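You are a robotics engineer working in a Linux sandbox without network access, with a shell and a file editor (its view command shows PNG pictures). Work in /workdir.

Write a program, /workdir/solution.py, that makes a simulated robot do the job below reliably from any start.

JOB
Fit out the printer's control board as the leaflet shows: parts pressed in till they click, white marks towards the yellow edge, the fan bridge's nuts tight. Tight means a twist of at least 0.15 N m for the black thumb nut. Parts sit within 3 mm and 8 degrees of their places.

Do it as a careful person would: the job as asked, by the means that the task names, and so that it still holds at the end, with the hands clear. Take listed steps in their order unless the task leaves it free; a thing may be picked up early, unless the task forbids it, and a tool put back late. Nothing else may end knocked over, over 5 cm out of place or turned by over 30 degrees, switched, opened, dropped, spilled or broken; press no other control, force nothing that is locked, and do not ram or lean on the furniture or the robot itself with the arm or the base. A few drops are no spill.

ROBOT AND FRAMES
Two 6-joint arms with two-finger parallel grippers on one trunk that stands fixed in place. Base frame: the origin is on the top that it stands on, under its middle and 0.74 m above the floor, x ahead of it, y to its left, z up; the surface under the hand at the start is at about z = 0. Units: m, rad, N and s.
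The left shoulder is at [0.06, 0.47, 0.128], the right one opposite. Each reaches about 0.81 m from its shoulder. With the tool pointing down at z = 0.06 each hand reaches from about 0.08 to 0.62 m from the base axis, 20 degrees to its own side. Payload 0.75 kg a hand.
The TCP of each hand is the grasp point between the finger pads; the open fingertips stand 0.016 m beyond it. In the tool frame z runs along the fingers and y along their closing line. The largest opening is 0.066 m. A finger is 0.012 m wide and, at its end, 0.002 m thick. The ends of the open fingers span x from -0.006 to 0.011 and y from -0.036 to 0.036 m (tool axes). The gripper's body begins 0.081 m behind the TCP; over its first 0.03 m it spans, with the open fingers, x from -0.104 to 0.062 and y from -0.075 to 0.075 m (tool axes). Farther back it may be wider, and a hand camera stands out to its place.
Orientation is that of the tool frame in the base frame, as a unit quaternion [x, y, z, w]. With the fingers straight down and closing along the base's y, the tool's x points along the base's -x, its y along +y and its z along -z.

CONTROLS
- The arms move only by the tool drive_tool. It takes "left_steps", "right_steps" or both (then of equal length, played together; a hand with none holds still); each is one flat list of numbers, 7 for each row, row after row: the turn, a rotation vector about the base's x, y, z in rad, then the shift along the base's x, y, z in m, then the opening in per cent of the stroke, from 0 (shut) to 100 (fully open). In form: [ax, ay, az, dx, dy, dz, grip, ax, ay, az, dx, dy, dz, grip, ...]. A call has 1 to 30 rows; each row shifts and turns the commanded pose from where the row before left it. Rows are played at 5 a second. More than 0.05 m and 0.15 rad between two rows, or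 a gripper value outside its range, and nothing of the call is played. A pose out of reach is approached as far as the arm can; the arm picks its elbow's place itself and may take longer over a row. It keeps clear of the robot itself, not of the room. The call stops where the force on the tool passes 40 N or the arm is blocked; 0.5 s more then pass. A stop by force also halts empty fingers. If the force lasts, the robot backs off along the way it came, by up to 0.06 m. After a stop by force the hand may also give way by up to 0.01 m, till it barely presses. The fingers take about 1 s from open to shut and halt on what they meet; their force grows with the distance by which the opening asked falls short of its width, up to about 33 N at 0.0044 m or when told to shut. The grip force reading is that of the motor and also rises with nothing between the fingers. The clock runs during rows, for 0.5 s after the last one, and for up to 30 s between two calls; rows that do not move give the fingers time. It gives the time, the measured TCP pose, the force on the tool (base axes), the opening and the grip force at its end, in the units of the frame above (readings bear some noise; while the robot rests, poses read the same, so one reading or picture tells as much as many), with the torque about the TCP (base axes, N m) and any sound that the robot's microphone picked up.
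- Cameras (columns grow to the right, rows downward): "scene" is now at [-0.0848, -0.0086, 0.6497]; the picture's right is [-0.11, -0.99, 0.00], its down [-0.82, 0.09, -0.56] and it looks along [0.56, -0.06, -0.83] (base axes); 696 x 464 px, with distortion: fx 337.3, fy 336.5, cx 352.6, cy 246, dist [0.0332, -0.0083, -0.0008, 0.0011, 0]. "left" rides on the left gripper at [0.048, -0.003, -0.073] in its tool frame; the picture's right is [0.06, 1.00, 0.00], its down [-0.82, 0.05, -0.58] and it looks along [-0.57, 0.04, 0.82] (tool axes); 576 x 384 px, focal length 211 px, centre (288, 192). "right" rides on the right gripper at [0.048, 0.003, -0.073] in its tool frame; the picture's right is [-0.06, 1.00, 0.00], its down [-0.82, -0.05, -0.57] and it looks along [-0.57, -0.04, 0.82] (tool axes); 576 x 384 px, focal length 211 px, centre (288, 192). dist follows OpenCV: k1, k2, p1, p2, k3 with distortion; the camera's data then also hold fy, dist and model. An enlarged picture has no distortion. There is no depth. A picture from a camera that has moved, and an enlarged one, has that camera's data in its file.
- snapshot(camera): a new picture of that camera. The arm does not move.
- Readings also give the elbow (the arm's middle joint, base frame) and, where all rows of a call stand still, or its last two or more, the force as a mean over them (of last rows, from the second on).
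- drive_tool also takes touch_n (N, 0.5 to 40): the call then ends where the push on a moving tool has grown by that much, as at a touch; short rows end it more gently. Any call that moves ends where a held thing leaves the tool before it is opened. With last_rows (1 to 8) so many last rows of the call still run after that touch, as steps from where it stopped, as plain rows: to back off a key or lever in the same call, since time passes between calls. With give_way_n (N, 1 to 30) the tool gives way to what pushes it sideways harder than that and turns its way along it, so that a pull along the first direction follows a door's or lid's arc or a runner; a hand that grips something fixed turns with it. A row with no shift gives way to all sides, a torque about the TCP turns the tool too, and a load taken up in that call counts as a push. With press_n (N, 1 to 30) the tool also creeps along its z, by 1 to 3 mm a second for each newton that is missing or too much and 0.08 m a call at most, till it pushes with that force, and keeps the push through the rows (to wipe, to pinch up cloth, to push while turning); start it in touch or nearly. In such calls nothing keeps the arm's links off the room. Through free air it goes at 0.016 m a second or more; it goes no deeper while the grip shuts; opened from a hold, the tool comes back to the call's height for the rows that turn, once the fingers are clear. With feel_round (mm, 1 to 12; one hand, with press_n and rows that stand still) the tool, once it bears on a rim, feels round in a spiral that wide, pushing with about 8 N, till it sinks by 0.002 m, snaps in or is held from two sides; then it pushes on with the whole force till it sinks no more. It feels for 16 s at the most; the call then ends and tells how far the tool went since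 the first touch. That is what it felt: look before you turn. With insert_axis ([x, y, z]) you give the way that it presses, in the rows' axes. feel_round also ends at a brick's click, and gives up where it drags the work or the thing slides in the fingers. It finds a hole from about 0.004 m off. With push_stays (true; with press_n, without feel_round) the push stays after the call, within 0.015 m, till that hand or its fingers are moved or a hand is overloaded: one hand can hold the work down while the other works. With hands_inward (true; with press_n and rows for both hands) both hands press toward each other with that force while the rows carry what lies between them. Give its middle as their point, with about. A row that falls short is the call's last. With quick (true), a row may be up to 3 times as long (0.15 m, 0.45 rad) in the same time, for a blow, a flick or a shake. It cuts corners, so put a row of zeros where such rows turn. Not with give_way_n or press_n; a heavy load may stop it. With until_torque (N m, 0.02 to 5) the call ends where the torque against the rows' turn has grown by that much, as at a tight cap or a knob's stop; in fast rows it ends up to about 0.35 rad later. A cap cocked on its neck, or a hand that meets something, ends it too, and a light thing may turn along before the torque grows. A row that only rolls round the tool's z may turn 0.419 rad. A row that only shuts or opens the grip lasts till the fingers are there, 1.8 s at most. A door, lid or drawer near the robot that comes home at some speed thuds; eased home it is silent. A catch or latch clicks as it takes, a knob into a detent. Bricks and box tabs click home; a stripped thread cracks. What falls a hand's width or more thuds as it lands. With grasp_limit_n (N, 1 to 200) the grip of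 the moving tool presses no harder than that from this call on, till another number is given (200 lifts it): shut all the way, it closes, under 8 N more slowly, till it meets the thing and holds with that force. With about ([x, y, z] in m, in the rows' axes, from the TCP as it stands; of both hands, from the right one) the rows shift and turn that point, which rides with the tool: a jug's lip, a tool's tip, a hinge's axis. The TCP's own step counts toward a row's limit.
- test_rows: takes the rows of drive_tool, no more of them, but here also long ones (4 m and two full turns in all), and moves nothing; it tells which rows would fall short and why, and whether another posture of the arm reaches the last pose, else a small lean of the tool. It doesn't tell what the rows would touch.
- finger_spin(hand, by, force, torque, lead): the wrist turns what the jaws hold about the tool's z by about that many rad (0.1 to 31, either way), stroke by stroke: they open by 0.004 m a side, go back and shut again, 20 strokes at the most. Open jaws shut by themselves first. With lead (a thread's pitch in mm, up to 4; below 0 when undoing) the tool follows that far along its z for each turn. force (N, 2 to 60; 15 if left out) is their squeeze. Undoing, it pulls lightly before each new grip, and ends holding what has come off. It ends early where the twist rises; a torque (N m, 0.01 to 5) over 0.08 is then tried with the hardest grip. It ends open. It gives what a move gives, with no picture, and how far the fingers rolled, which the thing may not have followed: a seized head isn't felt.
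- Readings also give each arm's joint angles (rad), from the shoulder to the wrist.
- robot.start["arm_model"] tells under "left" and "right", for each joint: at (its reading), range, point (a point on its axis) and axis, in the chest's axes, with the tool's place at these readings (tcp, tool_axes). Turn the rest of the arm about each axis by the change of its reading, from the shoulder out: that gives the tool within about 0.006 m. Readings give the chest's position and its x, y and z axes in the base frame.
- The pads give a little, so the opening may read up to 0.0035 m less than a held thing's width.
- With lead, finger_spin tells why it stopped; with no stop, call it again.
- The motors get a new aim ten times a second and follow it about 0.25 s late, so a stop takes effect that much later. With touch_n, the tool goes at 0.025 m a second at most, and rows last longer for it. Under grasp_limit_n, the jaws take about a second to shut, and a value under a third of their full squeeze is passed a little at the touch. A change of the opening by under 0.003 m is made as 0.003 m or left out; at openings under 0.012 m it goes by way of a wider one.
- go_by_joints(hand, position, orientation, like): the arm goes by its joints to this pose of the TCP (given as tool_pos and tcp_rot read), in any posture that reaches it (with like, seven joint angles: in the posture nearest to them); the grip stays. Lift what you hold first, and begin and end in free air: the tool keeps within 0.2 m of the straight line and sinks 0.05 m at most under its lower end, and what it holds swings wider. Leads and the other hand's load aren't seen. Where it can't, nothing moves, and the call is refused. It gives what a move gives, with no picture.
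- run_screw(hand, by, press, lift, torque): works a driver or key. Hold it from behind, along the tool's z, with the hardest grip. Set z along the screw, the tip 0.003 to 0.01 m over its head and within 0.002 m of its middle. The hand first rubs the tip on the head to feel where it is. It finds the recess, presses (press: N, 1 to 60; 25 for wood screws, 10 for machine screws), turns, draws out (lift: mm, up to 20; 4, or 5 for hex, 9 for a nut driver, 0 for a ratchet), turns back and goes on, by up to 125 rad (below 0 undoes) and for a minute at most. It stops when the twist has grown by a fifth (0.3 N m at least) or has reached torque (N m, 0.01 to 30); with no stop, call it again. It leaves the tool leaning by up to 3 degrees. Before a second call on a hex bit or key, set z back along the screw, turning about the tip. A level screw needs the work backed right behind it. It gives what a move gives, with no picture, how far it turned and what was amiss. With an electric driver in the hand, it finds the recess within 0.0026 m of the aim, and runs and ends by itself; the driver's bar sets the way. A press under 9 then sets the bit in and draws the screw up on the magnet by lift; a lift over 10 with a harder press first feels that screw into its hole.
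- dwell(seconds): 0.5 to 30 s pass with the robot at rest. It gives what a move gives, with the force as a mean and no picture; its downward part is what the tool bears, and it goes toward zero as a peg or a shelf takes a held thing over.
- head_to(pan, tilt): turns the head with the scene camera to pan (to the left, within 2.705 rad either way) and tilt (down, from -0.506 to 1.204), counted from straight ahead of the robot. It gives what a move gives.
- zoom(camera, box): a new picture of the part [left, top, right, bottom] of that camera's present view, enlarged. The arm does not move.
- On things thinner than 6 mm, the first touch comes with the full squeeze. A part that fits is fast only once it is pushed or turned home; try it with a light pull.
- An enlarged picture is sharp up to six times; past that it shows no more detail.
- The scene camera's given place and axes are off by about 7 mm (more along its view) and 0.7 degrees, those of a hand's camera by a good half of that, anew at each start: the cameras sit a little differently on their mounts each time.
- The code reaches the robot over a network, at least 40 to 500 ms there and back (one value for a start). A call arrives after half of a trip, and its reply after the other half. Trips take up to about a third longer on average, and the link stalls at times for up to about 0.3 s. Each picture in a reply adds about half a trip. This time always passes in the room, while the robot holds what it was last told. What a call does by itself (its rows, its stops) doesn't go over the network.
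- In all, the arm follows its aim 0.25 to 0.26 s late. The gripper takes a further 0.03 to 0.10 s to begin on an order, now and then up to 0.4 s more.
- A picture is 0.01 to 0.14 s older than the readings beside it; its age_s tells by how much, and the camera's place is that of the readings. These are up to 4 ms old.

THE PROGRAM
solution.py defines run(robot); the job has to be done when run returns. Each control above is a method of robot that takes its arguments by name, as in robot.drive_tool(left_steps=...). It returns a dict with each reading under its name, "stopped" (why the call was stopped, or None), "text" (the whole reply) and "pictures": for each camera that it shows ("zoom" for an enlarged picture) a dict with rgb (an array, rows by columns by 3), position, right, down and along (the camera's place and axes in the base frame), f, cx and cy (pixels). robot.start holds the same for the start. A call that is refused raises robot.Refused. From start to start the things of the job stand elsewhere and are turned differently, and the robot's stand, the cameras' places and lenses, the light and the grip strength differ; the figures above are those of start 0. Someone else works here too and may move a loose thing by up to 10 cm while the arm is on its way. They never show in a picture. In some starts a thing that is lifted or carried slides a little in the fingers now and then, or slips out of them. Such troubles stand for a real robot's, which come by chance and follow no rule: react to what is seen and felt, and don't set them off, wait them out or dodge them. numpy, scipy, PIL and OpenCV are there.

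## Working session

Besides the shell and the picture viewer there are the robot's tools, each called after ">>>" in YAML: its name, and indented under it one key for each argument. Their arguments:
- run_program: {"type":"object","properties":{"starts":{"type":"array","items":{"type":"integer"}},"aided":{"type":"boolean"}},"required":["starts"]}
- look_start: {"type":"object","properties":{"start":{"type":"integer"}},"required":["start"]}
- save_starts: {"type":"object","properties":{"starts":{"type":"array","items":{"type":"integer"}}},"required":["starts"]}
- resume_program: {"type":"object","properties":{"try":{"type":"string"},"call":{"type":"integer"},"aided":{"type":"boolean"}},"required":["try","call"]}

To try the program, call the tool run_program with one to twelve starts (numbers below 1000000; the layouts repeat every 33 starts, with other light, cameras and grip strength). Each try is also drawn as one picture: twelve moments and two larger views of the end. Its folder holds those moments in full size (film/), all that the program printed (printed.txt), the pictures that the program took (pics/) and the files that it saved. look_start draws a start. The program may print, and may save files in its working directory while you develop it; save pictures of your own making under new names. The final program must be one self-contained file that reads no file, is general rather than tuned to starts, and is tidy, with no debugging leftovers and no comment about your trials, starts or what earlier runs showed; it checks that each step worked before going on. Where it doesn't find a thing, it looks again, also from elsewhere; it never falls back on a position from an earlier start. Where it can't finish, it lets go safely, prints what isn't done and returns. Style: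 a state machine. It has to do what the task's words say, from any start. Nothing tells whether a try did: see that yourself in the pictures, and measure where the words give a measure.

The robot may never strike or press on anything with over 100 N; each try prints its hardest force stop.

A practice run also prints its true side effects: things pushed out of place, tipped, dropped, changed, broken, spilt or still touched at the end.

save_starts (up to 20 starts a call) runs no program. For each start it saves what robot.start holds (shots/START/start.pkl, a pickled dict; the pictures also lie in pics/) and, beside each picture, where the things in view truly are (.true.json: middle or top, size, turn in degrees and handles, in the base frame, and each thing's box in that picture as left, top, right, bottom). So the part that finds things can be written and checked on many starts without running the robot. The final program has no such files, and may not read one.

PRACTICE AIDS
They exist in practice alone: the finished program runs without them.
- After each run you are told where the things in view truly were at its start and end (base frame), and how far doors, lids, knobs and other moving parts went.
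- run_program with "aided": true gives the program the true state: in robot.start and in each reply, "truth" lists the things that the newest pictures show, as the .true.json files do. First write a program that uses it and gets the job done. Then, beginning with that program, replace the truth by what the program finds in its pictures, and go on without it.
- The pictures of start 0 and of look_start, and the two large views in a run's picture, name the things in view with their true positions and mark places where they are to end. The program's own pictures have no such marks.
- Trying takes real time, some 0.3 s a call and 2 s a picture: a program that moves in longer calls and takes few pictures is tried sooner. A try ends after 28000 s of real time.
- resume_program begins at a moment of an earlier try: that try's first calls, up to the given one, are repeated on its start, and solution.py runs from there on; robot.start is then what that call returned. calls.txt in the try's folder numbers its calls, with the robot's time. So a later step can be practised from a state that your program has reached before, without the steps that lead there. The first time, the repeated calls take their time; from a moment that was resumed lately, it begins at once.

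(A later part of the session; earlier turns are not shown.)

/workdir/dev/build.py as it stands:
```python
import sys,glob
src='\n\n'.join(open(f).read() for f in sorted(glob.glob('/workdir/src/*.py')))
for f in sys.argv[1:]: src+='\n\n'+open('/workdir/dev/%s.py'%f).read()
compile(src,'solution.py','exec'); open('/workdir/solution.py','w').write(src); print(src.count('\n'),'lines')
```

```bash
cd /workdir && cat src/90_job.py
```

```text
# ---------------------------------------------------------------------------------------------
# The job
# ---------------------------------------------------------------------------------------------

# Tries to land a part, in mm beside its seat along the camera's view, where that camera judges worst.
ASIDES = (0, 0, 0, 1.2, -1.2, 2.2, -2.2)
DRAGGED = np.diag([0.016, 0.016, 0.035, 4, 4, 3])  # how far the work may have moved the board since the last look


class Job:
    """The state machine. Each state is a method that does one step, checks it, and returns the next state."""
    MOST_FAILURES = 14  # for one part
    TWIST = 0.26        # N m to which the nuts are tightened
    WRIST_RANGE = 2.7   # rad that the wrist rolls each way to turn them

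    def __init__(self, robot):
        self.bench = Bench(robot)
        self.rig, self.room, self.finder = self.bench.rig, self.bench.room, Finder(self.bench)
        self.todo = list(PLAN)
        self.planner = None     # for the part in hand
        self.part = None
        self.last_seen = None   # where that part was, if it has been lost
        self.arm = None         # the arm that last held it
        self.grasp = None       # with which the other hand is to take it over
        self.seat = None        # its pose in the board's frame when it is fitted
        self.board_in_doubt = False
        self.failures = self.passes = self.presses = self.clicks = self.strokes = 0

    def run(self, state):
        while state is not None:
            try:
                state = state()
            except Trouble as trouble:
                print(f"{state.__name__}: {trouble}")
                self.failures += trouble.weight
                self.board_in_doubt |= isinstance(trouble, Bump)
                state = self.recover if self.failures < self.MOST_FAILURES else self.give_up

    # ----- getting ready

    def prepare(self):
        bench = self.bench
        for arm in self.rig.arms:
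            self.rig.follow(arm, arm.line(forward(arm.name, arm.home), 35), 1)
        bench.find_board()
        for arm in self.rig.arms:
            bench.calibrate(arm)
        self.finder.survey()
        return self.locate_bridge

    def locate_bridge(self):
        """The bridge lies among the small parts, so the hands have to know where."""
        if self.finder.find(BRIDGE) is None:
            raise Missing("the fan bridge is not to be found")
        return self.begin_part

    def begin_part(self):
        if not self.todo:
            return self.finish
        self.planner = Planner(self.bench, *self.todo[0])
        self.part = self.last_seen = self.seat = None
        self.failures = self.strokes = 0
        return self.find

    def end_part(self):
        self.bench.parts.remove(self.part)
        self.bench.fitted.append((self.part.kind, self.seat))
        self.todo.pop(0)
        return self.begin_part

    # ----- getting a part into the right hand, the right way round

    def find(self):
        kind = self.planner.kind
        self.part = self.finder.find(kind, self.last_seen)
        if self.part is None:
            raise Missing(f"no {kind.name} is to be found")
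        return self.pick

    def lose(self, why):
        """Forgets the part, but not where it was."""
        part, self.part, self.seat, self.strokes = self.part, None, None, 0
        self.last_seen = np.r_[part.middle[:2], BOARD_HEIGHT + 10 if over_board(self.bench.board, part.middle) else 10]
        self.bench.parts.remove(part)
        if part.holder is not None:
            part.holder.load = None
        raise Trouble(f"the {part.kind.name} {why}")

    def take(self, arm, grasp, back):
        """Closes a hand on the part, after a look from `back` mm short of it."""
        rig, bench, part = self.rig, self.bench, self.part
        loose, goal = part.holder is None, part.pose @ grasp.closing
        tight = loose and not grasp.slant and hand_clearance(goal[None], grasp.width[None], SPARE, self.planner.obstacles(part))[0] < 3.5
        arm.grip, away = min(FULL_OPENING, grasp.width + 2 * (RELEASE if tight else SPARE)), -goal[:3, 2]
        self.room.approach(arm, goal @ shift(-back * Z), *([30 * Z + 15 * away] * loose), 35 * away)
        expected = part.pose
        astray = np.eye(4) if loose else bench.compare_hands(part, arm)
        if not bench.watch(arm, part, 0.04, 2.5, astray=astray):
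            rig.withdraw(arm, 40 * away)
            if loose:
                self.lose("is not where it was")
            raise Trouble(f"the other hand does not see the {part.kind.name}")
        if loose:
            bench.ground(part)
        moved = gap(expected, part.pose, part.kind.shape.middle)
        if norm(moved[3:]) > (10 if loose else 7) or norm(moved[:3]) > (12 if loose else 7) * DEG:
            rig.withdraw(arm, 40 * away)
            raise Trouble(f"the {part.kind.name} is not as it was")
        rig.settle(arm, part.pose @ grasp.closing @ shift(-(back - 2) * Z), 1.2, 3.0, 2)
        rig.move(arm, part.pose @ grasp.closing, 5)
        if gap(part.pose @ grasp.closing, arm.tool, TIP)[3:] @ away > 3 and arm.force @ away > 7:
            rig.withdraw(arm, 40 * away)
            raise Trouble(f"a fingertip meets something on its way to the {part.kind.name}")
        rig.settle(arm, part.pose @ grasp.closing, 0.9, 0.8, 3)
        floor = hand_clearance(arm.tool[None], np.array([grasp.width]), SPARE, bench.floors())[0] if loose else np.inf
        if floor < 2.5 and carry(part.pose, part.kind.body.hull)[:, 2].max() - carry(arm.tool, TIP)[2] < 7:
            rig.move(arm, shift(-(max(0, floor) + 1) * Z) @ arm.tool)
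        error = gap(part.pose @ grasp.closing, arm.tool, TIP)[3:] @ goal[:3, :3]
        rig.set_grip(arm, 0)
        if not -4.5 < arm.opening - grasp.width < 2.5 or arm.opening < 1:
            rig.set_grip(arm, grasp.width + 2 * SPARE + 3)
            rig.withdraw(arm, 45 * away)
            if loose:
                self.lose("was missed")
            raise Trouble(f"the other hand missed the {part.kind.name}")
        if not loose:
            part.holder.load = None
        part.pinch(arm, shift(-error * (1, 0, 1)) @ inverse(grasp.tool))

    def pick(self):
        part, self.passes, self.seat = self.part, 0, None
        on_stud = part.kind is NUT and self.choose_stud()
        try:
            arm, grasp = self.planner.first_grasp(part)
        except Trouble:
            self.lose("cannot be taken as it seems to lie")
        self.bench.make_way(arm)
        self.take(arm, grasp, 17)
        if on_stud and not self.comes_off():
            return self.screw
        self.rig.withdraw(arm, 40 * Z, 8)
        return self.inspect

    def inspect(self):
        """Sees how the part sits in the hand, and decides how to go on."""
        part = self.part
        self.measure_hold(0.07, 1.5)
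        _, hold, self.grasp = self.planner.onward(part.holder, self.planner.hold(part), FETCHING_OUT + 1 + self.failures)
        if hold is None or self.grasp is not None and self.passes >= 4:
            return self.put_down
        if self.grasp is not None:
            return self.hand_over
        self.seat, self.clicks, self.presses, self.strokes = self.planner.best_seat(part), self.rig.clicks, 0, 0
        return {BRIDGE: self.lay_bridge, NUT: self.start_nut}.get(part.kind, self.insert)

    def measure_hold(self, angle, distance, picture=None):
        part, arm = self.part, self.part.holder
        if arm.opening < 1:
            self.lose("has slipped out")
        if self.bench.watch(arm, part, angle, distance, picture) or self.bench.watch(arm, part, 0.2, 4.0):
            return
        if part.kind is not BRIDGE:
            picture = arm.close_up(around(carry(arm.tool, TIP), part.kind.shape.radius + 15))
            near, _ = patch_near(picture, part.kind.colour, carry(inverse(arm.mount), TIP), 30)
            fit = locate(picture, part.kind, near, self.bench.covers(arm, part))
            if fit.good:
                anew = sighted(part.kind, arm, fit)
                part.pose, part.covariance, part.sure = anew.pose, anew.covariance, 0.0
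                return
        raise Trouble(f"the {part.kind.name} is not to be made out in the hand")

    def hand_over(self):
        part, grasp, giver = self.part, self.grasp, self.part.holder
        taker = self.rig.other(giver)
        self.passes += 1
        self.bench.make_way(giver)
        self.room.travel(giver, self.planner.meeting(part, grasp))
        self.take(taker, grasp, 20)
        self.rig.set_grip(giver, giver.opening + 1.2 + 2 * SPARE)
        self.rig.withdraw(giver, -60 * giver.tool[:3, 2], 8)
        return self.inspect

    def let_go(self, spare, back=22):
        part, arm = self.part, self.part.holder
        self.rig.relax(arm)
        part.place, part.holder, arm.load, self.arm = part.pose, None, None, arm
        part.loosen(1.5 * DEG, 0.7)
        self.rig.set_grip(arm, arm.opening + 1.2 + 2 * spare)
        if back:
            self.rig.withdraw(arm, -back * arm.tool[:3, 2], 5)

    def set_down(self):
        arm = self.part.holder
        self.bench.make_way(arm)
        goal = self.planner.resting_place(self.part)
        self.room.approach(arm, shift(6 * Z) @ goal, 40 * Z)
        self.rig.settle(arm, goal, 3, 1, 2)
        self.let_go(SPARE)
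        self.rig.withdraw(arm, 30 * Z)

    def put_down(self):
        """Sets the part down in the open, to take it anew."""
        self.set_down()
        self.lose("had to be set down")

    # ----- pressing a part in

    def see_socket(self, arm, picture, hidden):
        """The seat's pose in the base frame, as this picture shows it; or a wider one, if it shows too little."""
        bench, pivot = self.bench, self.seat[:3, 3]
        matcher, expected = Matcher(picture, bench.looks, None, hidden), inverse(arm.pose) @ bench.board
        spread = 1.5 * bench.calibration.spread(arm, pivot)
        fit = matcher.track(expected, spread + doubt(0.004, 1), pivot, 4, 0.66)
        if fit.edges < 0.62:
            fit = max(fit, matcher.track(expected, spread + DRAGGED, pivot, 5, 0.62), key=lambda fit: fit.score)
        if fit.edges < 0.52 or fit.edges * fit.seen < 160:
            matcher = Matcher(arm.close_up(around(carry(bench.board, pivot), 70)), bench.looks, None, hidden)
            wide = max((matcher.track(T, spread + DRAGGED, pivot, 4, 0.62) for T in (expected, fit.pose)), key=lambda fit: fit.score)
            fit = wide if wide.edges > min(0.55, fit.edges) else fit
        if fit.edges < 0.35:
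            self.board_in_doubt = True
            raise Trouble("the socket is not to be made out")
        if fit.edges > 0.5:
            bench.note_board(arm.pose @ fit.pose, pivot)
        return arm.pose @ fit.pose @ self.seat

    def socket_picture(self, arm):
        return arm.close_up(np.vstack([around(carry(self.bench.board, self.seat[:3, 3]), 32), carry(self.part.pose, self.part.kind.shape.hull)]))

    def sight(self, aside=0.0):
        """Sees the held part and its socket in one picture. Returns the seat's pose, so many mm off along the view."""
        arm = self.part.holder
        picture = self.socket_picture(arm)
        self.measure_hold(0.03, 0.7, picture)
        socket = self.see_socket(arm, picture, self.bench.covers(arm))
        return shift(aside * unit((socket - arm.pose)[:3, 3] * (1, 1, 0))) @ socket

    def offset(self, socket):
        """The held part's turn from its seat, and where the end of its stem is from the socket's mouth."""
        end = (0, 0, -self.part.kind.stem)
        T = inverse(socket) @ self.part.pose
        return turn_vector(T[:3, :3]), carry(T, end)

    def hover(self, socket, height):
        """The tool's pose that holds the end of the part's stem so high over the socket's mouth."""
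        return socket @ shift((self.part.kind.stem + height) * Z) @ inverse(self.part.place)

    def bring(self, rim):
        """Brings the held part over a rim that lies so high over its socket's mouth."""
        arm = self.part.holder
        self.bench.make_way(arm)
        self.room.approach(arm, self.hover(self.bench.board @ self.seat, rim + 7), 45 * Z, 25 * Z)

    def land(self, rim, points, aside):
        """Lowers the held part gently on that rim, steering by some points of it. Returns the seat's pose."""
        rig, part, arm = self.rig, self.part, self.part.holder
        socket = self.sight(aside)
        rig.settle(arm, self.hover(socket, rim + 2.5), 0.55, 1.5, 7, carry(part.place, points))
        heights = list(self.offset(socket)[1][2] + np.array([4, 2, 0]))
        while heights[-1] > rim - 3 and np.diff(heights[-3:]).min() < -0.6 and len(heights) < 10:
            rig.move(arm, self.hover(socket, heights[-1] - 2), 3)
            heights.append(self.offset(socket)[1][2])
        rig.push(arm, carry(part.pose, np.mean(points, 0)), [-4 * socket[:3, 2]] * 3)
        return socket

    def lift_off(self, rim, socket):
        """Lifts the held part clear of that rim, if it comes free; if it holds on to the board, it is let down again."""
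        rig, arm = self.rig, self.part.holder
        rig.relax(arm)
        start, heights = arm.tool, [self.offset(socket)[1][2]]
        for pull in (5, 6, 7, 8, 9):
            rig.withdraw(arm, pull * Z, 3)
            heights.append(self.offset(socket)[1][2])
            if (heights[-2] < rim - 2 or self.part.kind is NUT) and self.has_risen(socket):
                break
            if heights[-1] > max(rim, heights[0]) + 3.5:
                return True
        rig.move(arm, start, 3)
        return False

    def has_risen(self, socket):
        """Whether the board is no longer to be seen as low as it was."""
        arm = self.part.holder
        try:
            return (self.see_socket(arm, self.socket_picture(arm), self.bench.covers(arm)) - socket)[2, 3] > 2.2
        except Trouble:
            return True

    def insert(self):
        part, arm = self.part, self.part.holder
        self.bring(0)
        for aside in ASIDES:
            self.land(0, [(0, 0, -part.kind.stem)], aside)
            socket = self.sight(aside)
            if self.push_in(socket):
                return self.release
            _, at = self.offset(socket)
            if -2.6 < at[2] < 2.5:  # it stands on the socket's rim, which tells how far from the camera it is
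                ray = unit(part.middle - arm.pose[:3, 3])
                part.pose = shift(ray * np.clip((at[2] + 0.4) / -(ray @ socket[:3, 2]), -2, 3)) @ part.pose
            if not self.lift_off(0, socket):
                return self.release
        raise Trouble(f"the {part.kind.name} does not go in")

    def push_in(self, socket):
        """Pushes harder and harder, as long as the part goes straight in. Says whether it is in."""
        rig, part, arm = self.rig, self.part, self.part.holder
        (turned, first), bias = self.offset(socket), np.zeros(3)
        astray = norm(first[:2]) + 10 * abs(turned[2])
        if rig.clicks > self.clicks or astray > 1.6 + 0.4 * (first[2] < -1.8) or first[2] < 0.7 - part.kind.stem:
            return rig.clicks > self.clicks
        for force in (9, 14, 18, 22, 25):
            sway = np.r_[-socket[:3, :3] @ (turned + bias), 0, 0, 0]
            stopped = rig.push(arm, carry(part.pose, (0, 0, 0)), [-force * socket[:3, 2]] * 3, [sway] * 3)["stopped"]
            turned, at = self.offset(socket)
            bias += 0.7 * (turned - np.clip(turned, -1 * DEG, 1 * DEG))
            if rig.clicks > self.clicks:
                return True
            stuck = at[2] > -3.2 and at[2] > max(-1.8, first[2] - 0.6) or at[2] > -2.5 and force > 14
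            if stopped or norm((at - first)[:2]) > 2.5 or at[2] < -3 - part.kind.stem or stuck and (force > 9 or astray > 0.9):
                return False
        return True

    def release(self):
        self.let_go(RELEASE)
        return self.check

    def see_placed(self, angle=0.04):
        """Looks at the part that has been let go. Returns its seat's pose in the base frame."""
        bench, part, arm = self.bench, self.part, self.arm
        picture = self.socket_picture(arm)
        seen = bench.watch(arm, part, angle, 1.5, picture)
        if seen < 0.55 and not max(seen, bench.watch(arm, part, 0.15, 4.0, picture)):
            self.rig.withdraw(arm, 40 * Z)
            self.board_in_doubt = True
            if self.is_fixed():
                raise Trouble(f"the {part.kind.name} is not to be made out at its place")
            self.lose("is not at its place")
        return self.see_socket(arm, picture, bench.covers(arm) + in_view(arm, [(part.kind.body, part.pose)]))

    def misfit(self):
        """The turn and shift of the part that has been let go from its seat."""
        placed = inverse(self.see_placed()) @ self.part.pose
        return min((gap(np.eye(4), placed @ S) for S in self.part.kind.symmetry), key=lambda error: norm(error[:3]))

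    def is_fixed(self):
        """Whether the part has clicked, or the nut is well on its thread."""
        return self.seat is not None and (self.strokes > 2 if self.part.kind is NUT else self.rig.clicks > self.clicks)

    def check(self):
        """Looks whether the part sits home; it is pressed on till it has clicked and stands straight."""
        error, clicked = self.misfit(), self.rig.clicks > self.clicks
        if norm(error[3:5]) > 2.7 or norm(error[:3]) > 14 * DEG or self.presses == 2 and not clicked:
            self.rig.withdraw(self.arm, 40 * Z)
            raise Trouble(f"the {self.part.kind.name} does not sit home")
        if clicked and (norm(error[:3]) < 4.5 * DEG or self.presses):
            self.rig.withdraw(self.arm, 30 * Z)
            return self.end_part
        return self.press

    def press(self):
        """Presses the part home with the shut fingertips."""
        rig, part, arm = self.rig, self.part, self.arm
        top, down, clicks = carry(part.pose, part.kind.top), -self.bench.board[:3, 2], rig.clicks
        self.presses += 1
        rig.set_grip(arm, 0)
        over = shift(top - carry(arm.tool, TIP)) @ arm.tool
        rig.move(arm, shift(4 * Z) @ over, 6)
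        rig.settle(arm, shift(3 * Z) @ over, 0.8, 1.5, 3)
        rig.move(arm, shift(-1 * Z) @ over, 2)
        for force in (10, 17, 23, 28)[:2 if clicks > self.clicks else None]:
            sway = gap(arm.tool, over, TIP) * (1, 1, 1, 1, 1, 0)
            if (norm(sway[3:]) > 4 or rig.push(arm, carry(arm.tool, TIP), [force * down] * 4, [sway] * 4)["stopped"]
                    or rig.clicks > clicks):
                break
        rig.relax(arm)
        rig.withdraw(arm, 20 * Z, 6)
        rig.set_grip(arm, 30)
        part.loosen(2 * DEG, 2)
        return self.check

    # ----- the bridge and its nuts

    def lay_bridge(self):
        rig, part, arm = self.rig, self.part, self.part.holder
        self.bring(STUD)
        for aside in ASIDES:
            socket = self.land(STUD, [(0, y, 0) for _, y, _ in POSTS], aside)
            for _ in range(5):
                height = self.offset(socket)[1][2]
                rig.push(arm, part.middle, [-4 * socket[:3, 2]] * 3, [np.r_[gap(part.pose, socket)[:3], 0, 0, 0]] * 3)
                if self.offset(socket)[1][2] > height - 0.6:
                    break
            socket = self.sight()
            if self.offset(socket)[1][2] < 2.5:
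                self.let_go(RELEASE + 1)
                rig.withdraw(arm, 25 * Z)
                return self.check_bridge
            self.lift_off(STUD, socket)
        raise Trouble("the fan bridge does not go over its studs")

    def check_bridge(self):
        error = self.misfit()
        if norm(error[3:5]) > 3.5 or error[5] > 4.5 or norm(error[:3]) > 2.5 * DEG:
            raise Trouble("the fan bridge sits askew")
        return self.end_part

    def choose_stud(self):
        """The nut goes on the nearest free stud. Says whether it may be on it already."""
        board = self.bench.board
        self.todo.sort(key=lambda step: norm(carry(board, step[1]) - self.part.middle))
        self.seat = self.planner.seat = shift(self.todo[0][1])
        self.planner.targets = {}
        return norm(carry(inverse(board @ self.seat), self.part.middle) - 10 * Z) < 13

    def start_nut(self):
        """Sets the nut on its stud and gives it a first turn; a short one, if it is not held on the wrist's axis."""
        part, arm = self.part, self.part.holder
        self.bring(STUD_END)
        for aside in ASIDES:
            self.land(STUD_END, [(0, 0, 0)], aside)
            self.strokes = 1
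            socket = self.sight(aside)
            if norm(self.offset(socket)[1][:2]) < 1.3:
                wobble = norm(part.place[:2, 3]) + lean(part.place) / DEG
                stroke = 2 * np.arcsin(3 / wobble) if wobble > 3 else np.inf
                self.rig.roll(arm, min(stroke, self.WRIST_RANGE - arm.motors[5]), 0.2, until_torque=0.15)
                socket = self.sight(aside)
                if norm(self.offset(socket)[1][:2]) < 1.8:
                    return self.screw
            if not self.lift_off(STUD_END, socket):
                return self.screw
            self.strokes = 0
        raise Trouble("the nut does not find its stud")

    def comes_off(self):
        """Tries whether the held nut can be lifted off its stud; if not, it is on the thread."""
        self.strokes = max(3, self.strokes)
        if self.lift_off(STUD_END, self.sight()):
            self.strokes = 0
        return self.strokes == 0

    def regrip(self, roll):
        """Takes the nut anew, square to its stud, with the wrist rolled to this angle. Returns the nut's height."""
        rig, part = self.rig, self.part
        if part.holder is not None:
            self.let_go(8, 0)
        arm = self.arm

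        def grip_pose(seat, height, roll):
            joints = backward(arm.name, arm.eased(seat @ pose(DOWN, (0, 0, height + 4 + TIP[2]))))
            return forward(arm.name, np.r_[joints[:5], roll])

        seat = self.bench.board @ self.seat
        above = grip_pose(seat, np.clip(self.offset(seat)[1][2], 0, STUD_END) + 12, arm.joints[5])
        if norm(gap(arm.tool, above)[3:]) > 35:
            self.bench.make_way(arm)
            self.room.travel(arm, backward(arm.name, arm.eased(shift(30 * Z) @ above)))
        rig.move(arm, above)
        rig.relax(arm)
        rig.roll(arm, roll - arm.motors[5])
        seat = self.see_placed(0.15)
        turned, at = self.offset(seat)
        if norm(at[:2]) > (9 if at[2] < 5.5 else 3.5) or lean(pose(DOWN) @ inverse(seat) @ part.pose) > 20 * DEG:
            self.strokes = part.sure = 0
            raise Trouble("the nut is off its stud")
        if norm(at[:2]) > 3 + self.failures:
            self.board_in_doubt = True
            raise Trouble("the nut and its stud are not seen in one place")
        part.place = seat @ pose(spin(2, turned[2]), at[2] * Z)
        rig.settle(arm, grip_pose(seat, np.clip(at[2] - 1, 0, STUD_END), arm.joints[5]), 0.6, 1.3, 4, [TIP[2] * Z])
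        rig.set_grip(arm, 0)
        part.pinch(arm, inverse(arm.tool) @ part.pose)
        if abs(arm.opening - 22.5) > 2.5:
            raise Trouble("the fingers missed the nut")
        return at[2]

    def screw(self):
        """Turns the nut on by one stroke of the wrist."""
        self.part.sure = np.inf
        height = self.regrip(-self.WRIST_RANGE)
        rig, arm = self.rig, self.arm
        self.strokes += 1
        if height > max(5, STUD_END + 3 - 0.6 * self.strokes) and self.comes_off():
            raise Trouble("the nut does not take the thread")
        if self.strokes > 16:
            raise Trouble("the nut does not get tight")
        rig.push(arm, self.part.middle, [-(3 if self.strokes < 4 else 0.1) * Z] * 2)
        return self.screw if rig.roll(arm, 2 * self.WRIST_RANGE, 0.3, until_torque=0.13) else self.tighten

    def tighten(self):
        """Turns on by small steps, till the nut holds against the twist."""
        arm, twists = self.arm, [0.0, 0.0]
        while arm.motors[5] < self.WRIST_RANGE + 0.1 and len(twists) < 14:
            self.rig.roll(arm, 0.05)
            twists.append(-arm.torque @ arm.tool[:3, 2])
            if min(twists[-2:]) > self.TWIST or np.sum(np.array(twists) > 0.75 * self.TWIST) > 6:
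                self.let_go(8)
                return self.check_nut
        return self.screw

    def check_nut(self):
        """A nut that is tight before it is down has jammed, and is undone by a stroke."""
        if self.offset(self.see_placed(0.15))[1][2] < (4.6 if self.strokes > 5 else 3.5):
            self.rig.withdraw(self.arm, 30 * Z)
            return self.end_part
        self.regrip(self.WRIST_RANGE)
        self.rig.roll(self.arm, -2 * self.WRIST_RANGE, 0.3)
        self.strokes = 1
        raise Trouble("the nut had jammed")

    # ----- when things go wrong

    def recover(self):
        if self.bench.leaflet is None:
            return self.prepare
        if self.planner is None:
            return self.locate_bridge
        self.planner.whim, self.planner.targets = 0.1 * self.failures, {}
        for arm in self.rig.arms:
            self.rig.relax(arm)
        part = self.part
        if part is not None and part.holder is not None and (self.strokes or self.is_fixed()):
            self.let_go(8 if part.kind is NUT else RELEASE)
        self.draw_back()
        if self.board_in_doubt:
            self.board_in_doubt = False
            self.bench.follow_board()
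        if part is None:
            return self.find
        part.loosen(3 * DEG, 2)
        if part.holder is not None:
            return self.put_down if self.failures % 4 == 0 and part.holder.opening > 1 else self.inspect
        if self.strokes or self.is_fixed():
            part.place = self.bench.board @ self.seat @ shift(max(0, STUD_END - self.strokes) * Z * (part.kind is NUT))
            return self.screw if part.kind is NUT else self.check_again
        return self.pick

    def draw_back(self):
        """Takes the hands away from the board and from each other."""
        for arm in self.rig.arms:
            tips, other = carry(arm.tool, TIP), self.rig.other(arm)
            if arm.load is None and other.load is not None and norm(tips - other.load.middle) < 70:
                self.rig.set_grip(arm, max(arm.grip, arm.opening + 2 * SPARE))
                self.rig.withdraw(arm, -50 * arm.tool[:3, 2])
            elif over_board(self.bench.board, tips) and tips[2] < BOARD_HEIGHT + 70:
                self.rig.withdraw(arm, 25 * Z)

    def check_again(self):
        """Looks from elsewhere at a part that has clicked, but did not seem to sit home."""
        views = [self.arm.pose]
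        for _ in range(3):
            self.arm = self.finder.look_at(self.part.middle, (125, 200), earlier=views) or self.arm
            views.append(self.arm.pose)
            with contextlib.suppress(Trouble):
                error = self.misfit()
                if norm(error[3:]) < 3.5 and norm(error[:3]) < 8 * DEG:
                    return self.end_part
        print(f"Not sure: the {self.part.kind.name} has clicked, but was not seen to sit right")
        return self.end_part

    def give_up(self):
        """Lets go of everything, and says what is left."""
        print("Not done:", ", ".join(kind.name for kind, _ in self.todo))
        with contextlib.suppress(Trouble):
            if self.part is not None and self.part.holder is not None:
                self.set_down()
        return self.finish

    def finish(self):
        for arm in self.rig.arms:
            with contextlib.suppress(Trouble):
                self.bench.park(arm)
        return None


def run(robot):
    job = Job(robot)
    job.run(job.prepare)
```

```bash
cd /workdir && cp -r src bak/src_038 && python3 dev/build.py debug x7 && python3 -m py_compile solution.py && echo ok && cat dev/debug.py
```

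```text
3105 lines
ok
# development aids, appended to the program
import pickle as _pickle, time as _time, sys as _sys
_sys.path.insert(0,'/workdir/dev')
np.set_printoptions(precision=2,suppress=True,linewidth=170)
_LOG=open('log.txt','w',buffering=1); _CLOCK=[0.0,0]
_VERBOSE=[False]; _LAST=[]; _PIC=[]
def say(*a): print('[%4.0f #%d]'%tuple(_CLOCK),*a,file=_LOG)
def _wrap(cls,name,after=None,before=None):
    f=getattr(cls,name)
    def g(self,*a,**k):
        if before: before(self,*a,**k)
        r=f(self,*a,**k)
        if after: after(r,self,*a,**k)
        return r
    setattr(cls,name,g)
def _called(r,self,control,**k):
    _CLOCK[0]=r['clock']; _CLOCK[1]+=1
    if 'truth' in r: TRUTH[:]=r['truth']
    extra=[l for l in r['text'].split('\n') if not l.startswith(('clock','left_','right_','chest','head pan','left joints','right joints','truth','stops so far'))]
    if r['stopped'] or extra: say('   reply',control,r['stopped'],' | '.join(extra)[:400])
    _pickle.dump(dict(n=_CLOCK[1],control=control,args=k,clock=r['clock'],stopped=r['stopped'],arms={a.name:dict(motors=a.motors,joints=a.joints,aim=a.aim,tool=a.tool,force=a.force,torque=np.array(r[a.name+'_torque']),opening=a.opening) for a in self.arms}),_CALLS); _CALLS.flush()
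TRUTH=[]; _CALLS=open('calls.pkl','wb')
_wrap(Rig,'call',_called)
_wrap(Rig,'ask',lambda r,s,c,**k: c in('zoom','snapshot') and 'heard' in r['text'] and say('   reply',c,[l for l in r['text'].split('\n') if 'heard' in l]))
def _developed(P,self,shot):
    _CLOCK[1]+=1; P.number=_CLOCK[1]; P.white=self.white; P.cam=self.name; _PIC[:]=[P]
_wrap(Camera,'develop',_developed)
def _name(shape):
    for k,v in globals().items():
        for o in (v.values() if isinstance(v,dict) else v if isinstance(v,list) else [v]):
            if o is shape: return k
            if isinstance(o,Kind) and o.shape is shape: return o.name
    return 'other'
def _tracked(fit,self,T,spread,pivot=None,*a,**k):
    P=self.picture; pv=self.shape.middle if pivot is None else pivot; g=twice(T).T@gap(T,fit.pose,pv); sd=np.sqrt(np.diag(fit.covariance))
    if _VERBOSE[0]: say('   track',getattr(P,'cam',''),getattr(P,'number',''),_name(self.shape),'e %.2f c %.2f seen %.0f'%(fit.edges,fit.colour,fit.seen),'moved',g[:3]/DEG,g[3:],'sd',sd[:3]/DEG,sd[3:])
    _LAST[:]=[fit,self]
_wrap(Matcher,'track',_tracked)
# state saving for resumed runs
def _known():
    out={}
    for k,v in globals().items():
        for n,o in (v.items() if isinstance(v,dict) else enumerate(v) if isinstance(v,list) else [(None,v)]):
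            if k.startswith('_'): continue
            if isinstance(o,(Kind,Shape)): out[(k,n)]=o
            if isinstance(o,Kind):
                for j,g in enumerate(o.grips): out[(k,n,j)]=g
    for k,v in globals().items():
        if isinstance(v,type) and v.__module__==Shape.__module__ : out[('class',k)]=v
    return out
def save(b,tag):
    known={id(o):k for k,o in _known().items()}; rb=(b.bench if hasattr(b,'bench') else b).rig.robot; known[id(rb)]='robot'
    class Pk(_pickle.Pickler):
        def persistent_id(self,o): return known.get(id(o))
        def reducer_override(self,o):
            if isinstance(o,Picture): return (type(o),(o.rgb[:1,:1],o.focal,o.centre,o.camera),{'size':o.size})
            if isinstance(o,Planner): return (type(o),(o.bench,o.kind,o.seat[:3,3]))
            return NotImplemented
    with open('state_%s.pkl'%tag,'wb') as f: Pk(f).dump((b,SAG,list(_CLOCK),list(TRUTH)))
    say('saved',tag)
def load(robot,path):
    known=_known(); known['robot']=robot
    class Up(_pickle.Unpickler):
        def persistent_load(self,k): return known[k]
    b,sag,clock,truth=Up(open('/workdir/runs/'+path,'rb')).load(); SAG[:]=sag; _CLOCK[:]=clock; TRUTH[:]=truth
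    for a in getattr(b,'rig').arms:
        if not hasattr(a,'command'): a.command=forward(a.name,a.motors)[:3,:3]
    return b
_PICS=open('pics.pkl','wb')
def keep(P,tag,**k): _pickle.dump(dict(tag=tag,n=P.number,cam=P.cam,white=P.white,focal=P.focal,centre=P.centre,camera=P.camera,jpg=cv2.imencode('.jpg',np.clip(P.rgb*P.white+0.5,0,255).astype('u1'),[1,97,cv2.IMWRITE_JPEG_SAMPLING_FACTOR,cv2.IMWRITE_JPEG_SAMPLING_FACTOR_444])[1],**k),_PICS); _PICS.flush()
def report(b):
    c=b.calibration; sd=np.sqrt(np.diag(c.covariance)); u=np.r_[[1/DEG]*3,1,1,1]
    say('board',c.board[:3,3],turn_vector(c.board[:3,:3])/DEG,'sd',sd[c.slots['board']]*u)
    for a in b.rig.arms: say(a.name,a.offsets/DEG,'sd',sd[c.slots[a.name+' joints']]/DEG,'mount',a.mount[:3,3],'sd',sd[c.slots[a.name]]*u,a.white)

def _hid(h): return [(s.solids,p) for s,p in h]
def _watch(f):
    def g(self,camera,part,angle,distance,picture=None,astray=np.eye(4)):
        before=part.pose; cov=part.covariance; fits=[]; tr=Matcher.track
        def t(m,*a,**k): r=tr(m,*a,**k); fits.append(r); return r
        Matcher.track=t
        try: r=f(self,camera,part,angle,distance,picture,astray)
        finally: Matcher.track=tr
        fit=min(fits,key=lambda q:np.abs(camera.pose@q.pose-part.pose).sum()); P=picture or _PIC[0]; flip=angle_between(before,part.pose)>2.5 and part.kind.flip is not None
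        b=before@part.kind.flip if flip else before; m=part.kind.shape.middle; ray=unit(part.middle-camera.pose[:3,3]); own=ray@part.pose[:3,:3]
        d=gap(b,part.pose if r else camera.pose@fit.pose,m); raw=gap(part.pose,camera.pose@fit.pose,m)
        say('  watch',camera.name,part.kind.name,'OK' if r else 'BAD','e %.2f c %.2f seen %.0f sure %.0f'%(fit.edges,fit.colour,fit.seen,part.sure),'FLIP'*flip,'turned %.1f side %.1f depth %.1f (raw %+.1f %.1fdeg) sd %.1f'%(norm(d[:3])/DEG,norm(d[3:]-ray*(d[3:]@ray)),d[3:]@ray,raw[3:]@ray,norm(raw[:3])/DEG,np.sqrt(own@part.covariance[3:,3:]@own)))
        keep(P,'watch' if r else 'BAD',T=inverse(camera.pose)@part.pose if r else fit.pose,kind=part.kind.name,prior=inverse(camera.pose)@before,cov=cov,doubt=(angle,distance),hidden=_hid(self.covers(camera,part,astray)))
        return r
    return g
Bench.watch=_watch(Bench.watch)
def _ground(f):
    def g(self,part):
        h=self.afloat(part.kind,part.pose,self.floors()); f(self,part); say('  afloat %.1f -> %.1f'%(h,self.afloat(part.kind,part.pose,self.floors())))
    return g
Bench.ground=_ground(Bench.ground)
def _compared(r,s,part,taker):
    fit,m=_LAST; E=inverse(part.holder.pose)@taker.tool; d=gap(np.eye(4),inverse(E)@fit.pose,TIP)
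    say('  hands e %.2f seen %.0f'%(fit.edges,fit.seen),d[:3]/DEG,d[3:],'sd',np.sqrt(np.diag(fit.covariance))[3:]); keep(m.picture,'hands',T=fit.pose,prior=E,opening=taker.opening,kind='hand',hidden=_hid(m.hidden))
_wrap(Bench,'compare_hands',_compared)
def _locate(f):
    def g(picture,kind,near,hidden):
        fit=f(picture,kind,near,hidden); T=picture.camera@fit.pose
        say('  locate',kind.name,'e %.2f c %.2f seen %.0f score %.0f'%(fit.edges,fit.colour,fit.seen,fit.score),carry(T,kind.shape.middle),'tilt %.0f'%(np.arccos(T[2,2])/DEG))
        keep(picture,'locate' if fit.good else 'no',T=fit.pose,kind=kind.name,near=near,hidden=_hid(hidden)); return fit
    return g
locate=_locate(locate)
def _state(name):
    f=getattr(Job,name)
    def g(self):
        if name=='begin_part': save(self,str(len(self.bench.fitted)))
        if name in ('insert','lay_bridge','start_nut','tighten'): save(self,name+str(len(self.bench.fitted)))
        say('STATE',name,self.todo[0][0].name if self.todo else '','cpu %.0f'%_time.process_time())
        try: return f(self)
        except Trouble as t: say('TROUBLE',t); raise
    g.__name__=name; setattr(Job,name,g)
for _n in 'prepare locate_bridge begin_part find pick inspect hand_over insert release check press recover give_up finish lay_bridge check_bridge start_nut screw tighten check_nut check_again put_down'.split():
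    if hasattr(Job,_n): _state(_n)
_wrap(Finder,'examine',before=lambda s,spot:say(' examine',spot))
_wrap(Finder,'examine_bridge',lambda r,s,spot:(say(' bridge',spot,'e %.2f c %.2f'%(_LAST[0].edges,_LAST[0].colour),[p.middle for p in s.bench.parts if p.kind is BRIDGE]),keep(_PIC[0],'bridge',T=inverse(_PIC[0].camera)@s.bench.parts[-1].pose if s.bench.parts else _LAST[0].pose,kind=BRIDGE.name)))
_wrap(Finder,'look_around',lambda r,s,t:(say(' look around',t),keep(_PIC[0],'around')))
_wrap(Finder,'survey',lambda r,s:say(' survey',' '.join('%s(%.0f,%.0f):%.0f'%(q.colour,*q.at[:2],q.area) for q in s.bench.spots)))
_COST=[0]; _wrap(Planner,'onward',lambda r,*a:_COST.__setitem__(0,r[0]))
def _g(g): return 'None' if g is None else 'z %s y %s tip %s w %.1f c %.2f'%(g.tool[:3,2],g.tool[:3,1],carry(g.tool,TIP),g.width,g.cost)
_wrap(Planner,'first_grasp',lambda r,s,part:say(' first grasp',r[0].name,_g(r[1]),'lean %.0f slant %.0f'%(lean(part.pose@r[1].tool)/DEG,r[1].slant/DEG)))
_wrap(Job,'inspect',lambda r,s:say(' next grasp (%.1f)'%_COST[0],_g(s.grasp),'| held',_g(s.planner.hold(s.part)[0])))
Job.inspect.__name__='inspect'
_wrap(Planner,'meeting',lambda r,s,part,g:say(' meeting',forward(part.holder.name,r)[:3,3],r))
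_wrap(Rig,'set_grip',lambda r,s,arm,o,**k:say('  grip',arm.name,'%.1f -> %.1f'%(o,arm.opening)))
_wrap(Rig,'settle',lambda r,s,arm,goal,across=0,along=0,tries=0,points=(TIP,):say('  settled',r,twice(goal).T@gap(goal,arm.tool,np.mean(points,0))*np.r_[[1/DEG]*3,1,1,1]))
_SOCKET=[]
def _sighted(S,s,*a):
    _SOCKET[:]=[S,s]; t,a=s.offset(S); fit=_LAST[0]; d=gap(s.bench.board@s.seat,S)
    say('  sight e %.2f seen %.0f'%(fit.edges,fit.seen),'board off',d[:3]/DEG,d[3:],'=> turn',t/DEG,'end',a); keep(_LAST[1].picture,'board',T=fit.pose,kind='board',hidden=_hid(_LAST[1].hidden))
_wrap(Job,'sight',_sighted)
def _pushed(r,s,arm,point,forces,sways=None):
    e=''
    if _SOCKET and _SOCKET[1].part is not None and _SOCKET[1].part.holder is arm: t,a=_SOCKET[1].offset(_SOCKET[0]); e='turn %s end %s'%(t/DEG,a)
    say('  push %.0f'%norm(forces[-1]),'F',arm.force,e or carry(arm.tool,TIP),'open %.1f'%arm.opening)
_wrap(Rig,'push',_pushed)
_wrap(Job,'see_placed',lambda r,s,*a:say('  placed e %.2f'%_LAST[0].edges,s.offset(r)[0]/DEG,s.offset(r)[1],'board',s.bench.board[:2,3]))
_wrap(Rig,'roll',lambda r,s,arm,angle,*a,**k:say('  roll %.2f'%angle,r,'q6 %.2f T %.2f'%(arm.motors[5],arm.torque[2]),'F',arm.force,'tcp',arm.tool[:3,3],'lean %.1f'%(lean(arm.tool)/DEG),'elbow %.2f'%arm.joints[2]))
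def _deadline(s,*a,**k):
    if _CLOCK[0]>DEADLINE[0]: raise SystemExit('deadline')
DEADLINE=[3600]; _wrap(Rig,'relax',before=_deadline); _wrap(Room,'travel',before=_deadline)
_wrap(Job,'lift_off',lambda r,s,rim,S:say('  lifted',r,s.offset(S)[1]))
_wrap(Job,'has_risen',lambda r,s,S:say('  risen',r,'e %.2f'%_LAST[0].edges))
_wrap(Job,'land',lambda r,s,*a:say('  landed'))
_wrap(Bench,'follow_board',lambda r,s:say('  board now',s.board[:3,3],turn_vector(s.board[:3,:3])/DEG))
_wrap(Job,'misfit',lambda r,s:say('  sits',r[:3]/DEG,r[3:]))
def verdict(job):
    rig=job.rig; P=rig.scene.close_up(carry(job.bench.board,BOARD.hull*1.2)); keep(P,'end'); r=rig.robot.snapshot(camera='scene'); T=r.get('truth')
    if T:
        T=T.get('things',T) if isinstance(T,dict) else T; B=[t for t in T if t['name']=='fan bridge'][0]; a=B['yaw']; a=(a+90+90)%180-90
        for t in T:
            d=spin(2,-a*DEG)@(1000*(np.array(t['centre'])-B['centre']))+(44,0,0); say('TRUE',t['name'],d.round(1),'yaw %.0f tilt %.0f'%((t['yaw']-a+180)%360-180,t.get('tilt',0)))
    import resource; say('END clicks',rig.clicks,'todo',len(job.todo),'cpu %.0f'%_time.process_time(),'mem',resource.getrusage(0).ru_maxrss//1024)
def run(robot):
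    job=Job(robot); job.run(job.prepare); verdict(job)
```

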